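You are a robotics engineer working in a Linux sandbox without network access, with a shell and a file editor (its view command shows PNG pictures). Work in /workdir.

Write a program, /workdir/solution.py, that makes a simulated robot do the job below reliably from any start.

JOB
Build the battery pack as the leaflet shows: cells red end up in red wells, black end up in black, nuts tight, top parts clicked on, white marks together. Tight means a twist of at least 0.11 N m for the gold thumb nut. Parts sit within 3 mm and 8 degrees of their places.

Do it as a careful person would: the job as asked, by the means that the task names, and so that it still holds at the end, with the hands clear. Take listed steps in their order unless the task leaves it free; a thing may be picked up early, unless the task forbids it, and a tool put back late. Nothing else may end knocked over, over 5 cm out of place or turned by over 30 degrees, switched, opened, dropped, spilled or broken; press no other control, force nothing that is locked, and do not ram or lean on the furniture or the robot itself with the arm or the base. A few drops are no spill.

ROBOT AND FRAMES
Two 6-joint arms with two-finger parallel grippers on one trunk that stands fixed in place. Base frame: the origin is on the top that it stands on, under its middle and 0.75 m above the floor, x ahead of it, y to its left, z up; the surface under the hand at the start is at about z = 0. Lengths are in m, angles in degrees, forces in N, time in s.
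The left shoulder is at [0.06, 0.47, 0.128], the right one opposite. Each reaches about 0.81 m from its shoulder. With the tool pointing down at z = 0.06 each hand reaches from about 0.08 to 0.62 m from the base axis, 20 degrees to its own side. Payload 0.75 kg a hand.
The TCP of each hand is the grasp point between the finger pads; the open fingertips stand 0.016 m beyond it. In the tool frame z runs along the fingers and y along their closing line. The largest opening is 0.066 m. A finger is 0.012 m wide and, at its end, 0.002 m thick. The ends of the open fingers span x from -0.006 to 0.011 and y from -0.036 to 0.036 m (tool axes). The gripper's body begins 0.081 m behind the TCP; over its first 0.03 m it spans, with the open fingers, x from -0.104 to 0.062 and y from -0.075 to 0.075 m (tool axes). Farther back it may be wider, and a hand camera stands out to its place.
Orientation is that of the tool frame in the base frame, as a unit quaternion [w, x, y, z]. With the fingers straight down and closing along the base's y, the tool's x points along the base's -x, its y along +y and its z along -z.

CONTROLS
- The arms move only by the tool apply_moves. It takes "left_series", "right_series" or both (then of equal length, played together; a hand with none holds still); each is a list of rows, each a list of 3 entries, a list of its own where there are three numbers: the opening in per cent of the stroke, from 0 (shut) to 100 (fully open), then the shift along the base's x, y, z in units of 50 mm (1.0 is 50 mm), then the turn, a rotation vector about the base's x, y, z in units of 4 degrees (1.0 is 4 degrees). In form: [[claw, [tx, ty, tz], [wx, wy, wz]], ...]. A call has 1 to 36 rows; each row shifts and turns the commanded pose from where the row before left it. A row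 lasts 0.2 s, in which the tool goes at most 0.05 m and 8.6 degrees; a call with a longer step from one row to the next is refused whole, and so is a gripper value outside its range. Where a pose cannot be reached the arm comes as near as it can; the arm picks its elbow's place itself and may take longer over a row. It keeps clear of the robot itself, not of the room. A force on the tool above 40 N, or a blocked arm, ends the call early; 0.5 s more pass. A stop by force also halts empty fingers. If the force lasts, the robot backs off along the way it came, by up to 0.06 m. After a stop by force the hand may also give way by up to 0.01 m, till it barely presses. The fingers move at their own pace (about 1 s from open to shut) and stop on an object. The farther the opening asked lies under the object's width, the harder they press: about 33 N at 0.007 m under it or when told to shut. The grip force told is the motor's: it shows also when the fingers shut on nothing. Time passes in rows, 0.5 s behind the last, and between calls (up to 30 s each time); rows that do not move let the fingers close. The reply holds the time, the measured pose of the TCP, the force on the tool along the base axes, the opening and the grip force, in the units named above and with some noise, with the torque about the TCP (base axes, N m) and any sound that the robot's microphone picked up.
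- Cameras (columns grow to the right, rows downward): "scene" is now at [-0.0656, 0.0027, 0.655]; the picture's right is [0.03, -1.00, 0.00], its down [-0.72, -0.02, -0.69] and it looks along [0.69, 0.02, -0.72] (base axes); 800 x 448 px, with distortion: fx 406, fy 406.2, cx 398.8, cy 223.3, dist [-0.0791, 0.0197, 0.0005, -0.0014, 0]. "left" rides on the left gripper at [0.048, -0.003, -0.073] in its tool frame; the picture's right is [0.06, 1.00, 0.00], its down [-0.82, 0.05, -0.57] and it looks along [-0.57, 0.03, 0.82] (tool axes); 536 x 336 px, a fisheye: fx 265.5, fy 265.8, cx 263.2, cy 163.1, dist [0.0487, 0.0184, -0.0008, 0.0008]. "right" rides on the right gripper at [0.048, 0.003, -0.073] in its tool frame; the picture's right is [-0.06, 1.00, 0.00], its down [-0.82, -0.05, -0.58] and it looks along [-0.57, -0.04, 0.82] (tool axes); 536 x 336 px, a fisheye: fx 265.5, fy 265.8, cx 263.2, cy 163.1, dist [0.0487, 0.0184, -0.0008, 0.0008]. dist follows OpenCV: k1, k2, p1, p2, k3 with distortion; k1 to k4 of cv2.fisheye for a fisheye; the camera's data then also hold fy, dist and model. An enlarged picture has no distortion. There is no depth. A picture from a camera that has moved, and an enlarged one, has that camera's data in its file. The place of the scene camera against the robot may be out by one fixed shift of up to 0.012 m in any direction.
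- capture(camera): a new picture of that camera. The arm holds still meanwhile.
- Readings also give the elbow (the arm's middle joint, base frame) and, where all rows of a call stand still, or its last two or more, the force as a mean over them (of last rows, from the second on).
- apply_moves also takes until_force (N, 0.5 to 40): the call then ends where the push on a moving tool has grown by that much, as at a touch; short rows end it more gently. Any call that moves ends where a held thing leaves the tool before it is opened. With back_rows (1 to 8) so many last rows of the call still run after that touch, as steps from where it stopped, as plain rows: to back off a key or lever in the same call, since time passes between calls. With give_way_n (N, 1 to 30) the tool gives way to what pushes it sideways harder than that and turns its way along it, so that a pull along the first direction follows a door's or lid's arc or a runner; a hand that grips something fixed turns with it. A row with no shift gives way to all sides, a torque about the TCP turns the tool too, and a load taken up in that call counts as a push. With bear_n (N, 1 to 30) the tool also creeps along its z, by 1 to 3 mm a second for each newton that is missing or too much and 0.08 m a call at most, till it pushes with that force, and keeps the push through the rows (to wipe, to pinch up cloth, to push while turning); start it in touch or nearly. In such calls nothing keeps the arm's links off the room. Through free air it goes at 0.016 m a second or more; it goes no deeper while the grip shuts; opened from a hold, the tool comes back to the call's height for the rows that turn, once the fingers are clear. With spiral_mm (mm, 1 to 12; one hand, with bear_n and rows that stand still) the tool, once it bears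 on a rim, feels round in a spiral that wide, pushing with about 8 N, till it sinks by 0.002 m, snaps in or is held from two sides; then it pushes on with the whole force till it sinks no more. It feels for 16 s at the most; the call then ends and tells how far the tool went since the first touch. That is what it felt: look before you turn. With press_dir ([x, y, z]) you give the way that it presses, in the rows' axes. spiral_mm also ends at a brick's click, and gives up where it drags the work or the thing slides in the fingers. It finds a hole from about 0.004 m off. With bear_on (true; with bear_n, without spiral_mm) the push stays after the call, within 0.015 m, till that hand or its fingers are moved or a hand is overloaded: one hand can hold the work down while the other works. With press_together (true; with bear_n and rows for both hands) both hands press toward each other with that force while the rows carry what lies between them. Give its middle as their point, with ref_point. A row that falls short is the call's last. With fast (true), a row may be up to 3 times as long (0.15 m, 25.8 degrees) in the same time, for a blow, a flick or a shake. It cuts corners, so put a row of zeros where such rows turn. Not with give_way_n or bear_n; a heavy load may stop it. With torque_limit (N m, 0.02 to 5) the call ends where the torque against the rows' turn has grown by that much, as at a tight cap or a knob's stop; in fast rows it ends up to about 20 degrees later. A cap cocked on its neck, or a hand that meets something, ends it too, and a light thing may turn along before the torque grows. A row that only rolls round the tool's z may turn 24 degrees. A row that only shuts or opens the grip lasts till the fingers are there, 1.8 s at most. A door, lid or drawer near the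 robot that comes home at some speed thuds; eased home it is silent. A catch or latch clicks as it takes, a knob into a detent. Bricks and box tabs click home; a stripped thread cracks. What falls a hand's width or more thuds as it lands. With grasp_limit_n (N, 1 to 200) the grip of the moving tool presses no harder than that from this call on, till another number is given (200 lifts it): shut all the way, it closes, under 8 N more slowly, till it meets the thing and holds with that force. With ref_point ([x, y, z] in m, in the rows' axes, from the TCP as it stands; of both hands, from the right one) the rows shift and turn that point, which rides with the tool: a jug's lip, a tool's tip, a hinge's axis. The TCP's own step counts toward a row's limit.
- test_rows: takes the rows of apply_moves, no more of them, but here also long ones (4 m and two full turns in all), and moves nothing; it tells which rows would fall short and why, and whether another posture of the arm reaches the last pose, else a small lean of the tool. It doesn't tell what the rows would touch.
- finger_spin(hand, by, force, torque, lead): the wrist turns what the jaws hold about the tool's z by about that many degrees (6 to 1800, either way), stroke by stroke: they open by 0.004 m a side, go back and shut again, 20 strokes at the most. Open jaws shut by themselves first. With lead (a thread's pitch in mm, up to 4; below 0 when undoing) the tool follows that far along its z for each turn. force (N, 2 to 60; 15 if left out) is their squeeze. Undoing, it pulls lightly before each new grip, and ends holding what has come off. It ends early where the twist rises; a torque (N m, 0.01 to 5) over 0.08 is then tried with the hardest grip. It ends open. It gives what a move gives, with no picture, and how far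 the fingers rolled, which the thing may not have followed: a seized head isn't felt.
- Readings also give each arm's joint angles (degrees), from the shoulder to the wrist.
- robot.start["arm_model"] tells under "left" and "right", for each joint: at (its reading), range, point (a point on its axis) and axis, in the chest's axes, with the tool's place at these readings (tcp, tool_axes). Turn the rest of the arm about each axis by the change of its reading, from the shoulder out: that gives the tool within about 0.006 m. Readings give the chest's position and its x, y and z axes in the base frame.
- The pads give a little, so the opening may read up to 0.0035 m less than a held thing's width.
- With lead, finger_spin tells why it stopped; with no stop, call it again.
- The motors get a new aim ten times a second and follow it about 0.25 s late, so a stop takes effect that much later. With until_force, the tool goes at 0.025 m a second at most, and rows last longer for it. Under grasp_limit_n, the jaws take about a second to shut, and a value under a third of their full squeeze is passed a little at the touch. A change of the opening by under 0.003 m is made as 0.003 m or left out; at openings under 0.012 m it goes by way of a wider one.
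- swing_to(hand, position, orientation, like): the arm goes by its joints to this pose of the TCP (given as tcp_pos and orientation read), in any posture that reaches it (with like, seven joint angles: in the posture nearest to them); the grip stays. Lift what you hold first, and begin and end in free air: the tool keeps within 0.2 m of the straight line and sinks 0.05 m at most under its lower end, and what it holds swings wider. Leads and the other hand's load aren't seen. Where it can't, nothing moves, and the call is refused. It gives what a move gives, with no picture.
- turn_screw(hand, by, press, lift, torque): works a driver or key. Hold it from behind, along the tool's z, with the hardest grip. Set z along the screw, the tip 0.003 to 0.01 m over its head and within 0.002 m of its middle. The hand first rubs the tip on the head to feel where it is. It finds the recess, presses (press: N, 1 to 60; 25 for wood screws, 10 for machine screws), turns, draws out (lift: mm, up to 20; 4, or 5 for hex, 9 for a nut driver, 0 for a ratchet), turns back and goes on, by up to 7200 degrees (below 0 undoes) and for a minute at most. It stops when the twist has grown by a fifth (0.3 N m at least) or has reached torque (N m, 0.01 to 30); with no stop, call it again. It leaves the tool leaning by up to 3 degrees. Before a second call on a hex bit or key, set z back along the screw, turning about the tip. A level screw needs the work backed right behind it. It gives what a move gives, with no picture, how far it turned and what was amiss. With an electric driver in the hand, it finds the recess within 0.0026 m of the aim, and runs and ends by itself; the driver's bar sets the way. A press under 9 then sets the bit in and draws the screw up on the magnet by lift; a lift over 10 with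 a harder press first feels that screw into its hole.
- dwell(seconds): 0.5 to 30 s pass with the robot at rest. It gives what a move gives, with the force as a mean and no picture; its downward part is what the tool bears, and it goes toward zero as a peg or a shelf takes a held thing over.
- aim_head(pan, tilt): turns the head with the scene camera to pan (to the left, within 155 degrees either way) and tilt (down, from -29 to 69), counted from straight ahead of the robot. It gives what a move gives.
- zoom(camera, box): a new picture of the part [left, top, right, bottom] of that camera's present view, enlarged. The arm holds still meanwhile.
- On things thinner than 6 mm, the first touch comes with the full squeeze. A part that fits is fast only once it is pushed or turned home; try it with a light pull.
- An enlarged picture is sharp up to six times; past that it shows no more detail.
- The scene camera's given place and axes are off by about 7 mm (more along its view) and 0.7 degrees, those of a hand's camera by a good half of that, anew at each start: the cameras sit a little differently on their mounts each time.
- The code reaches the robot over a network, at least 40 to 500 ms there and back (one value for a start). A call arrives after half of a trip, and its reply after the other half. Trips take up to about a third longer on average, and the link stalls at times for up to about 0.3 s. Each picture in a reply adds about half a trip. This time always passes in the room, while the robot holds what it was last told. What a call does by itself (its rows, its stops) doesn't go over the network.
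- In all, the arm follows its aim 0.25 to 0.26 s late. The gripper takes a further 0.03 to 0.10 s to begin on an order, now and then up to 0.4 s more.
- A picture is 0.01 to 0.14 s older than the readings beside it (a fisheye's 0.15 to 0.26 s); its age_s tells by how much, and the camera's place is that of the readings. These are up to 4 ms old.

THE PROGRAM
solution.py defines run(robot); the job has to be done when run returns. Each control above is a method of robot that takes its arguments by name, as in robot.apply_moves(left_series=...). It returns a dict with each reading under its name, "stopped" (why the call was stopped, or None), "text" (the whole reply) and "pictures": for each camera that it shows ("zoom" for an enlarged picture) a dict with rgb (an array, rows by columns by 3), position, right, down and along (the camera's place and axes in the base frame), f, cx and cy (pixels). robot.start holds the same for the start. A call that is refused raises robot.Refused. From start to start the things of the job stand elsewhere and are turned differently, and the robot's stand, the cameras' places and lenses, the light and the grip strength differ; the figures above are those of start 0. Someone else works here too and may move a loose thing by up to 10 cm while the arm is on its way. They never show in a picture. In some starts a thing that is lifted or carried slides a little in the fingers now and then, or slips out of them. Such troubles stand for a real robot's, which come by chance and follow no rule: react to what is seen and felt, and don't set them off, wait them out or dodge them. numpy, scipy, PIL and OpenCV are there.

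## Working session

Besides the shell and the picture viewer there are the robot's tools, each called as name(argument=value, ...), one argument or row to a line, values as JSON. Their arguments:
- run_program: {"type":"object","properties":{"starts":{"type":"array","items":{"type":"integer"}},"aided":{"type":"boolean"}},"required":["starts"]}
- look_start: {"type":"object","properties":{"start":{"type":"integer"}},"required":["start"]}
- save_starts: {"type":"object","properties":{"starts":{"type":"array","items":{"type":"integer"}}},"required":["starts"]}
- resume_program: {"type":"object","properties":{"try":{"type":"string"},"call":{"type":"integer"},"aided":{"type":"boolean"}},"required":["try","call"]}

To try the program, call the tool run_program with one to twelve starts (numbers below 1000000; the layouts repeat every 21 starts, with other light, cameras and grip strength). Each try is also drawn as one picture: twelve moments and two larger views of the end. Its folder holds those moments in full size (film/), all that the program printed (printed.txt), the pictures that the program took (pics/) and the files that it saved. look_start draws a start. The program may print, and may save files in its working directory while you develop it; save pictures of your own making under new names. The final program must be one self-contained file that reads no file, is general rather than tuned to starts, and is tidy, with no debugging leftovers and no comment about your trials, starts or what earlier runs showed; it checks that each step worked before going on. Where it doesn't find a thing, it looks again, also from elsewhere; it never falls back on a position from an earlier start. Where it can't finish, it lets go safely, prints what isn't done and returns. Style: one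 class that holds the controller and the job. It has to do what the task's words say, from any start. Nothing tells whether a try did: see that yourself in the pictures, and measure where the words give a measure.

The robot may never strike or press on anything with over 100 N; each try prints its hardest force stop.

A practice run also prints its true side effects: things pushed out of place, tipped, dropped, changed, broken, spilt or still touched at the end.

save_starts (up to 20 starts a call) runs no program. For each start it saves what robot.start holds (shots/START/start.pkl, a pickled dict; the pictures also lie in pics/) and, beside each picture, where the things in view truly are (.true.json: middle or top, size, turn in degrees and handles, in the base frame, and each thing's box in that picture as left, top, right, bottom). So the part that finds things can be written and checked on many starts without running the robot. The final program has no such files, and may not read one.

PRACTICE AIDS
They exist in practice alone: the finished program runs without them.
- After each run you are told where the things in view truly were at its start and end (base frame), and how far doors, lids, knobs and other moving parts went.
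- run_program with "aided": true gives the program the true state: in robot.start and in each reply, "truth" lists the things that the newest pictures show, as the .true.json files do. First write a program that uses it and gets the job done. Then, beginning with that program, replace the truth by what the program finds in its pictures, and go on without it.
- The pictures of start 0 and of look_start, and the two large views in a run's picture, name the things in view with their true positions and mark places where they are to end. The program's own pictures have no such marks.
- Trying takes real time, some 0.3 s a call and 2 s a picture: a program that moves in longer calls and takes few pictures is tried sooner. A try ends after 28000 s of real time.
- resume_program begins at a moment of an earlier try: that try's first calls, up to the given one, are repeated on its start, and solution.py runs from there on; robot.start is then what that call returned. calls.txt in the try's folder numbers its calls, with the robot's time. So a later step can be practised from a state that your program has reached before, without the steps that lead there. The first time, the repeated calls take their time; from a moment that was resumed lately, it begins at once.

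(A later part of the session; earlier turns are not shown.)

```bash
cd /workdir && cat src/45_handling.py
```

```text
    # ------------------------------------------------------------ planning

    def site(self, arm, part, holds, poses, play, lift=35):
        """All ways for an arm to hold a part at each of these poses, by pose, spin and grasp, with their costs.

        The jaws open by the play there, and the hand has to come from so far above; with no lift, it is in the air.
        """
        spun = np.array(poses)[:, None] @ part.kind.spins
        hands = spun[:, :, None] @ np.array([hold.T for hold in holds])
        cost = posture_cost(arm, hands) + [1 + hold.cost / 2 for hold in holds]
        return Record(arm=arm, shape=part.shape, holds=holds, poses=spun, play=play, lift=lift, hands=hands,
                      cost=cost, least=cost.min(1), known=set(), obstacles=self.obstacles(without=part))

    def examine(self, site, index):
        """What the arm would touch or hide in one way to hold a part, as a cost."""
        arm, T = site.arm, site.hands[index]
        opening = min(site.holds[index[2]].span + site.play, FULL_OPENING)
        away = shifted(T, site.lift * Z) if site.lift else T @ pose(-40 * Z)
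        if (cost := posture_cost(arm, away, 24)) >= BLOCKED:
            return BLOCKED
        bodies = arm_bodies(arm.base, T, opening)
        if (near := crowding(bodies, site.obstacles)) >= BLOCKED:
            return BLOCKED
        hidden = cast(bodies[2:], self.eye[:3, 3], unit(place(T, [TIP]) - self.eye[:3, 3]))[3][0] >= 0
        return (near + crowding(bodies[:5], obstacle_set([body(site.shape, site.poses[index[:2]])])) + 2 * hidden
                + (cost + crowding(arm_bodies(arm.base, away, opening), site.obstacles)) / 4)

    def cheapest(self, steps):
        """The cheapest route along some steps (see cheapest_chain); only what seems cheapest is examined."""
        def charge(site, index, cost):
            site.cost[index] += cost
            site.least[index[0]] = site.cost[index[0]].min(0)
            return cost

        best = Record(cost=BLOCKED / 5, stops=[])
        for count in range(3000 if all(steps) else 0):
            cost, stops = cheapest_chain(steps)
            if cost + count / 50 >= best.cost:
                break
            for site, index in sorted(stops, key=lambda stop: len(stop[0].poses)):
                if index not in site.known and cost < best.cost:
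                    site.known.add(index)
                    cost += charge(site, index, self.examine(site, index) - 1)
            meeting = [arm_bodies(site.arm.base, site.hands[index], 40)[4:] for site, index in stops if not site.lift]
            if cost < best.cost and meeting and crowding(meeting[0], obstacle_set(meeting[1])) > 1:
                charge(*stops[2], 3)
            elif cost < best.cost:
                best = Record(cost=cost, stops=[
                    Record(arm=site.arm, aloft=not site.lift, T=site.poses[index[:2]], spin=index[1],
                           hold=site.holds[index[2]]) for site, index in stops])
        return best

    def resting_poses(self, part, R):
        """Poses in which a part, lying as the rotation tells, could be laid down on free spots of the tray or mat."""
        others = [thing for thing in self.obstacles(without=part).bodies if not among(thing.shape, (TRAY, BENCH))]
        spots = [(x, y, self.floor(place(self.tray.T, [x, y, 0])) - TRAY_FLOOR)
                 for x in (-105, -70, -20, 40) for y in range(-540, 541, 40)]
        turns = [turn(yaw * Z) @ R for yaw in range(0, 360 // len(part.kind.spins) if abs(R[2, 2]) > 0.9 else 360, 15)]
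        centre = part.shape.middle
        poses = np.array([self.tray.T @ pose(spot - (R @ centre) * [1, 1, 0] - (part.shape.points @ R[2]).min() * Z, R)
                          for spot in spots for R in turns])
        ground = place(poses, part.shape.probes) * [1, 1, 0] + (TRAY_FLOOR + 4) * Z
        return list(poses[gaps(ground, others + [body(TRAY_FITTINGS, self.tray.T)], 14).min(1) > 13])

    def makeshifts(self, arm, part):
        """Some grasps, askew or off centre if need be, by which an arm can take a part from where it lies."""
        holds = []
        for hold, skew, aside, along in itertools.product(part.kind.grasps[::2], (0, 12, -12, 24, -24), (0, 5, -5), (0, 5, -5)):
            T = part.T @ hold.T
            T = about(place(T, TIP), skew * Z) @ shifted(T, along * np.cross(T[:3, 1], Z)) @ pose(aside * Y)
            holds.append(grasp(inverse(part.T) @ T, hold.width, hold.cost + (abs(skew) + abs(aside) + abs(along)) / 3, skew))
        site = self.site(arm, part, holds, [part.T], 14)
        order = np.argsort(site.cost + np.random.default_rng(0).uniform(0, 6, site.cost.shape), axis=None)[:1500]
        ways = (index for index in zip(*np.unravel_index(order, site.cost.shape)) if site.cost[index] < BLOCKED)
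        return list(itertools.islice((holds[index[2]] for index in ways if self.examine(site, index) < 20), 30))

    def legs(self, part, arms, first, last, holds=None):
        """For each arm, the pair of sites between which it could carry a part; first and last give their poses and room."""
        legs = []
        for arm in arms:
            usable = holds(arm, part) if holds else part.kind.grasps
            for poses, *room in (first, last):
                if usable and len(poses) == 1:
                    least = self.site(arm, part, usable, poses, *room).least[0]
                    usable = list(itertools.compress(usable, least < BLOCKED))
            if usable:
                legs.append([self.site(arm, part, usable, *end) for end in (first, last)])
        return legs

    def routes(self, part, seat):
        """Ever more roundabout routes to a seat: directly, from hand to hand, or by laying the part down on the way."""
        start, end = ([part.T], 14), ([seat], 7, part.kind.gates[0] + 28)
        yield [self.legs(part, self.arms, start, end)]
        if part.kind is CELL:
            aloft = [pose(point, turn(yaw * Z) @ ON_SIDE) @ pose(-CELL.shape.middle) for yaw in range(0, 360, 30)
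                     for point in ([430, -130, 170], [430, 130, 170], [480, 0, 220])], 20, 0
            for giver in sorted(self.arms, key=lambda arm: norm(arm.base - middle(part))):
                yield [self.legs(part, [giver], start, aloft), self.legs(part, [self.other(giver)], aloft, end)]
        if poses := self.resting_poses(part, part.kind.rests[0]):
            laid_down = poses, 14
            onward = self.legs(part, self.arms, laid_down, end)
            yield [self.legs(part, self.arms, start, laid_down), onward]
            away = self.legs(part, self.arms, start, laid_down, self.makeshifts)
            yield [away, onward]
            holds = part.kind.grasps[::len(part.kind.grasps) // 100 + 1]
            yield [away, self.legs(part, self.arms, laid_down, laid_down, lambda *_: holds), onward]

    def plan(self, parts, seat):
        """The best route by which one of some parts can get to a seat; roundabout ones are tried only as needed."""
        parts, found = sorted(parts, key=lambda part: norm(middle(part) - seat[:3, 3])), []
        for count, choices in enumerate(itertools.zip_longest(*[self.routes(part, seat) for part in parts], fillvalue=[[]])):
            for part, steps in zip(parts, choices):
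                route = self.cheapest(steps)
                found += [Record(part=part, **vars(route))] if route.stops else []
                if len(found) > 1 and min(one.cost for one in found) < 22 + 8 * count:
                    break
            if found and min(one.cost for one in found) < 22 + 8 * count:
                break
        if not found:
            raise RuntimeError('no way was found to bring a part to its place')
        return min(found, key=lambda one: one.cost)

    def way_for_held(self, arm, choices, lift=35):
        """The best pose for the held part as it truly lies in the fingers, from the first list of poses that has one."""
        hold = grasp(inverse(arm.grip), arm.width)
        for poses in filter(None, choices):
            if stops := self.cheapest([[[self.site(arm, arm.held, [hold], poses, 7, lift)] * 2]]).stops:
                return stops[0]
        raise RuntimeError(f'the {arm.name} hand cannot set the {arm.held.kind.name} down as it holds it')

    # ------------------------------------------------------------ handling

    def region(self, arm, part, *poses):
        """The points that a picture of a part at some poses, and of the fingertips, has to hold."""
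        corners = around(part.shape.middle, (part.shape.high - part.shape.low) / 2 + 8)
        tips = place(arm.T, around(TIP - 10 * Z, [12, arm.opening / 2 + 10, 15]))
        return np.vstack([tips] + [place(T, corners) for T in (part.T, *poses)])

    def forget(self, part):
        self.parts = [one for one in self.parts if one is not part]

    def close_on(self, arm, part, hold):
        """Shuts the fingers on a part and checks by their opening that it is between them."""
        self.set_jaws(arm, 0)
        if not hold.width - 5 < arm.opening < hold.span + 2.5:
            self.set_jaws(arm, hold.span + 14)
            return False
        squared = arm.opening < (hold.width + hold.span) / 2 - 1
        off_centre = place(inverse(arm.T) @ part.T @ hold.T, TIP)[1]
        part.T = about(place(arm.T, TIP), squared * hold.skew * Z) @ shifted(part.T, -off_centre * arm.T[:3, 1])
        arm.held, arm.width, arm.grip = part, hold.width if squared else hold.span, inverse(arm.T) @ part.T
        return True

    def rise(self, arm, height):
        self.glide(arm, shifted(true_pose(arm, arm.aim), height * Z), 6)
        self.trust(arm)

    def pick(self, part, stop):
        arm, hold = stop.arm, stop.hold
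        part.T = stop.T
        rise = place(part.T, part.shape.points)[:, 2].max() - place(part.T @ hold.T, TIP)[2] + 14
        self.park(self.other(arm))
        self.travel(arm, shifted(part.T @ hold.T, rise * Z), hold.span + 14)
        for doubt in (3, 1):
            self.look(arm, self.region(arm, part), [(part, doubt * np.array([1, 1, 0.8]), doubt)], 1 + doubt)
            if part.score < 0.28:
                self.forget(part)
                raise RuntimeError(f'the {part.kind.name} is no longer where it was')
            level(part)
            T = part.T @ hold.T
            self.settle(arm, shifted(T, (rise - 8) * Z), place(T, TIP) + rise * Z, [1, 1, 4, 1, 1, 1], 3)
        self.nudge(arm, T, place(T, TIP), [0.4, 0.4, 0.5, 0.5, 0.5, 0.5])
        self.settle(arm, T, place(T, TIP), [1, 1, 1, 1.2, 1.2, 1.2], 3)
        grasped = self.close_on(arm, part, hold)
        self.rise(arm, rise + 12)
        if not grasped:
            raise RuntimeError(f'the fingers missed the {part.kind.name}')

    def look_at_held(self, arm, *poses, doubt=1.5, host=None):
        part = arm.held
        twist = 2.5 * doubt * min(1, 40 / part.shape.radius)
        self.look(arm, self.region(arm, part, *poses), [(part, doubt, twist)] + ([(host, 0.3, 0.15)] if host else []),
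                  1.5 + doubt)
        if part.score < 0.35:
            raise RuntimeError(f'the {part.kind.name} has slipped')

    def let_go(self, arm, play=8):
        arm.held = None
        self.set_jaws(arm, arm.width + play)

    def hand_over(self, part, give, take):
        giver, taker = give.arm, take.arm
        self.travel(giver, give.T @ inverse(giver.grip))
        self.look_at_held(giver)
        hold = grasp(inverse(give.T) @ take.T @ take.hold.T, take.hold.width)
        self.travel(taker, part.T @ hold.T @ pose(-45 * Z), hold.width + 24)
        for back in (22, 0):
            self.look(taker, self.region(taker, part), [(part, 1, 1)], 4)
            giver.grip = inverse(giver.T) @ part.T
            T = part.T @ hold.T @ pose(-back * Z)
            self.glide(taker, T, 6)
            self.settle(taker, T, place(T, TIP), [0.8, 0.8, 0.8, 1.2, 1.2, 1.2], 4)
        if not self.close_on(taker, part, hold):
            raise RuntimeError('the second hand missed the cell')
        self.let_go(giver, 22)
        self.glide(giver, giver.T @ pose(-45 * Z), 8)
        self.park(giver)

    def lay_down(self, arm, *wishes):
        """Lays the held part on the tray: as wished, or else in any way that it can lie, or just as it is held."""
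        part = arm.held
        anyhow = (self.resting_poses(part, R) for R in part.kind.rests + [part.T[:3, :3]])
        T = self.way_for_held(arm, itertools.chain([wishes], anyhow)).T
        self.travel(arm, shifted(T, 25 * Z) @ inverse(arm.grip))
        self.look(arm, self.region(arm, part), [(part, 1.5, 3)])
        self.glide(arm, shifted(T, 8 * Z) @ inverse(arm.grip), 6)
        self.settle(arm, shifted(T, 6 * Z) @ inverse(arm.grip), T[:3, 3], [3, 3, 2, 1, 1, 2], 2)
        self.glide(arm, shifted(T, -2 * Z) @ inverse(arm.grip), 3)
        self.let_go(arm, 12)
        part.T = T
        self.rise(arm, 30)
        self.look(arm, self.region(arm, part), [(part, 3, 3)], 5)

    def bear(self, arm, point, force):
        """Pushes straight down at a point, harder and harder up to a force or till a click, and eases off again."""
        aim, clicks, reached = arm.aim, self.clicks, 0
        for stage in np.linspace(0, force, int(np.ceil(force / 10)) + 1)[1:]:
            stopped = self.play(arm, [aim] * 4, 3, Record(point=point, forces=np.linspace(reached, stage, 5)[1:]))
            self.note('bear', arm)
            reached = 0 if stopped else stage
            if stopped or self.clicks > clicks:
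                break
        self.drive(arm, [aim] * 4, 1, Record(point=point, forces=np.linspace(reached, 0, 5)[1:]))

    def insert(self, arm, target):
        """Lowers the held part into its seat past each of its gates, feeling for the way where it is stopped."""
        part, host = arm.held, self.host(target)
        spin = part.kind.spins[self.way_for_held(arm, [[self.seat(target)]], part.kind.gates[0] + 28).spin]
        foot = part.shape.middle - np.sign(target.T[2, 2]) * (part.shape.high - part.shape.low)[2] / 2 * Z
        long = norm(part.shape.high[:2]) / 60
        turns = [0.7 / max(long, 1)] * 2 + [3 if len(part.kind.spins) > 2 else min(0.3 / long, 0.8)]

        def seat():
            return self.seat(target) @ spin

        def offset():
            return np.r_[place(part.T, foot) - place(seat(), foot), twist_between(seat(), part.T)[5]]

        def aim(height, lead=np.zeros(3)):
            T = shifted(about(seat()[:3, 3], lead[2] * Z) @ seat(), [*lead[:2], height])
            return T @ inverse(arm.grip), place(T, foot)

        def look(doubt):
            self.look_at_held(arm, seat(), doubt=doubt, host=host)
            self.note('looked', arm, seat())

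        def feel(gate, attempt):
            lead = np.zeros(3)
            for k in range(9):
                self.nudge(arm, *aim(gate - min(3 + k, 5), lead), [0.15, 0.15, 1, *turns], 3)
                self.note('feel', arm, seat())
                if offset()[2] < gate - 2:
                    break
                bearing = 1.1 * k + 2.4 * attempt
                spot = (0.35 + 0.05 * attempt) * np.sqrt(k) * np.array([np.cos(bearing), np.sin(bearing), 0])
                lead = lead + np.clip(spot - offset()[[0, 1, 3]], -1.2, 1.2) * [1, 1, turns[2] < 3]
                lead = spot + np.clip(lead - spot, [-1.8, -1.8, -1], [1.8, 1.8, 1])
            self.trust(arm)

        self.travel(arm, aim(part.kind.gates[0] + 28)[0])
        look(2)
        for gate in part.kind.gates:
            for attempt in itertools.count():
                if offset()[2] < gate - 1.5:
                    break
                if attempt == 6:
                    raise RuntimeError(f'the {part.kind.name} does not go into its place')
                self.glide(arm, aim(gate + 9)[0], 6)
                self.settle(arm, *aim(gate + 7), [0.8, 0.8, 2, *turns], 3)
                look(0.6)
                self.settle(arm, *aim(gate + 3.5), [0.5, 0.5, 1.5, *turns], 3)
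                feel(gate, attempt)
                look(0.6)
        part.place = target
        if part.kind is NUT:
            self.swing(arm, arm.T, middle(part), 0, self.free_arc(arm, arm.T, part, self.obstacles()), 3)
            self.drive(arm, [arm.aim], 0)
        else:
            self.glide(arm, aim(-1)[0], 3)
            self.note('down', arm, seat())
            self.bear(arm, aim(0)[1], part.kind.push)
            self.note('pushed', arm, seat())

    def press(self, part):
        """Presses a part home with shut fingertips."""
        above = middle(part) + 100 * Z
        top = above - cast([part], above, -Z[None])[0][0] * Z
        turned = [tool(azimuth, lean) for azimuth in range(0, 360, 15) for lean in range(-50, 51, 10)]
        arm, T = self.best_pose(self.arms, [pose(top, R) @ pose(-TIP + 5 * np.sign(R[2, 0].round(3)) * X) for R in turned],
                                0, part)
        hand = inverse(part.T) @ T
        self.park(self.other(arm))
        self.travel(arm, shifted(T, 20 * Z), 0)
        for height in (6, 3):
            self.look(arm, self.region(arm, part), [(part, 0.5, 0.5)])
            self.settle(arm, shifted(part.T @ hand, height * Z), top, [1, 1, 2, 2, 2, 2], 3)
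        self.nudge(arm, shifted(part.T @ hand, -2 * Z), top, [0.4, 0.4, 1, 2, 2, 2], 3)
        self.bear(arm, top, 2 * part.kind.push if part.kind.push < 15 else 34)
        self.rise(arm, 25)
        self.set_jaws(arm, 40)
        return arm

    # ------------------------------------------------------------ the nuts

    def free_arc(self, arm, T, nut, obstacles):
        """By how many degrees a hand is free to go clockwise round a nut from a pose, with its elbow well bent."""
        last = joint_angles(arm.base, T)
        for degrees in np.arange(0, 166, SWING_STEP):
            hand = about(middle(nut), -degrees * Z) @ T
            q = joint_angles(arm.base, hand)
            if (np.abs(q - last).max() > 20 or q[2] - arm.errors[2] < 46 or posture_cost(arm, hand) > 3.6
                    or crowding(arm_bodies(arm.base, hand, NUT_OPENING), obstacles) > 6):
                return max(degrees - SWING_STEP, 0)
            last = q
        return degrees

    def longest_stroke(self, nut):
        """The arm, its first pose and the arc of the longest stroke that turns a nut."""
        obstacles, strokes = self.obstacles(without=nut), []
        for arm, hold in itertools.product(self.arms, NUT.grasps):
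            degrees = 0
            while degrees < 360 and hold.T[2, 2] < -0.55:
                T = nut.T @ hinge(2, -degrees) @ hold.T
                arc = self.free_arc(arm, T, nut, obstacles)
                strokes.append((arc - 60 * hold.T[2, 2], arm, T, arc))
                degrees += arc + SWING_STEP
        return max(strokes, key=lambda stroke: stroke[0])[1:]

    def swing(self, arm, T, axis, first, last, force=0, slide=0 * Z, **limits):
        """Takes a hand round an upright axis between two clockwise angles from a pose, bearing down with a force."""
        shares = np.linspace(0, 1, int(np.ceil(abs(last - first) / SWING_STEP)) + 1)[1:]
        path = [reading_for(arm, shifted(about(axis, -(first + share * (last - first)) * Z) @ T, share * slide))
                for share in shares]
        return self.play(arm, path, 2, Record(point=axis, forces=np.full(len(path), force)), **limits)

    def pull_tight(self, arm, axis, arc):
        """Turns a held nut on in small steps till it resists firmly; returns the twist that it reached, in N m."""
        T, moments = arm.T, []
        for degrees in np.arange(0, min(arc, 44) + 1, 4):
            stopped = self.swing(arm, T, axis, degrees - 4, degrees, 7)
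            moments.append(arm.moment @ arm.T[:3, 2] / arm.T[2, 2])
            self.note('twist', arm, moments)
            if stopped or np.mean(moments[-2:]) - moments[0] > 0.21:
                break
        return np.mean(moments[-2:]) - moments[0]

    def tighten(self, nut):
        """Runs a nut down stroke by stroke, and pulls it tight once it resists.

        Each stroke also draws the pack a little toward where it stood, from which the strokes would make it creep.
        """
        def tie():
            nut.T = shifted(self.seat(nut.place), np.clip(self.miss(nut, nut.place)[1], -0.5, 6) * Z)

        def look():
            tie()
            self.look(arm, self.region(arm, nut), [(nut, [0.05, 0.05, 0.6], 0.05), (self.seated(COVER), 0.3, 0.15)])
            self.note('nut', nut)
            if nut.score < 0.25:
                nut.place = None
                raise RuntimeError('the nut is not on its stud')

        tie()
        arm, T, arc = self.longest_stroke(nut)
        self.note('stroke', arm, T, arc)
        hand, home, resists = shifted(T, -middle(nut)), middle(nut), False
        self.park(self.other(arm))
        self.travel(arm, shifted(T, 22 * Z), NUT_OPENING)
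        look()
        self.settle(arm, shifted(hand, middle(nut) + 12 * Z), middle(nut), [1.5, 1.5, 3, 1, 1, 2], 3)
        for _ in range(int(3600 / max(arc, 40))):
            look()
            axis, seen, low = middle(nut), nut.T, self.miss(nut, nut.place)[1] < 1.8
            self.settle(arm, shifted(hand, axis), axis, [0.7, 0.7, 1, 0.8, 0.8, 3], 4)
            if not self.close_on(arm, nut, grasp(inverse(seen) @ arm.T, NUT.grasps[0].width)):
                raise RuntimeError('the fingers missed the nut')
            start, slide = true_pose(arm, arm.aim), np.clip(0.2 * (home - axis), -1, 1) * [1, 1, 0]
            if resists:
                nut.fast, resists = self.pull_tight(arm, axis, arc) > 0.16 and low, False
            else:
                resists = bool(self.swing(arm, start, axis, 0, arc, 3, slide, torque_limit=0.1))
            self.drive(arm, [arm.aim], 0)
            self.let_go(arm, NUT_OPENING - arm.width)
            self.trust(arm)
            nut.T = seen
            if nut.fast:
                break
            self.swing(arm, shifted(hand, axis + 1.5 * Z), axis, -twist_between(start, arm.T)[5], 0)
        self.rise(arm, 30)
```

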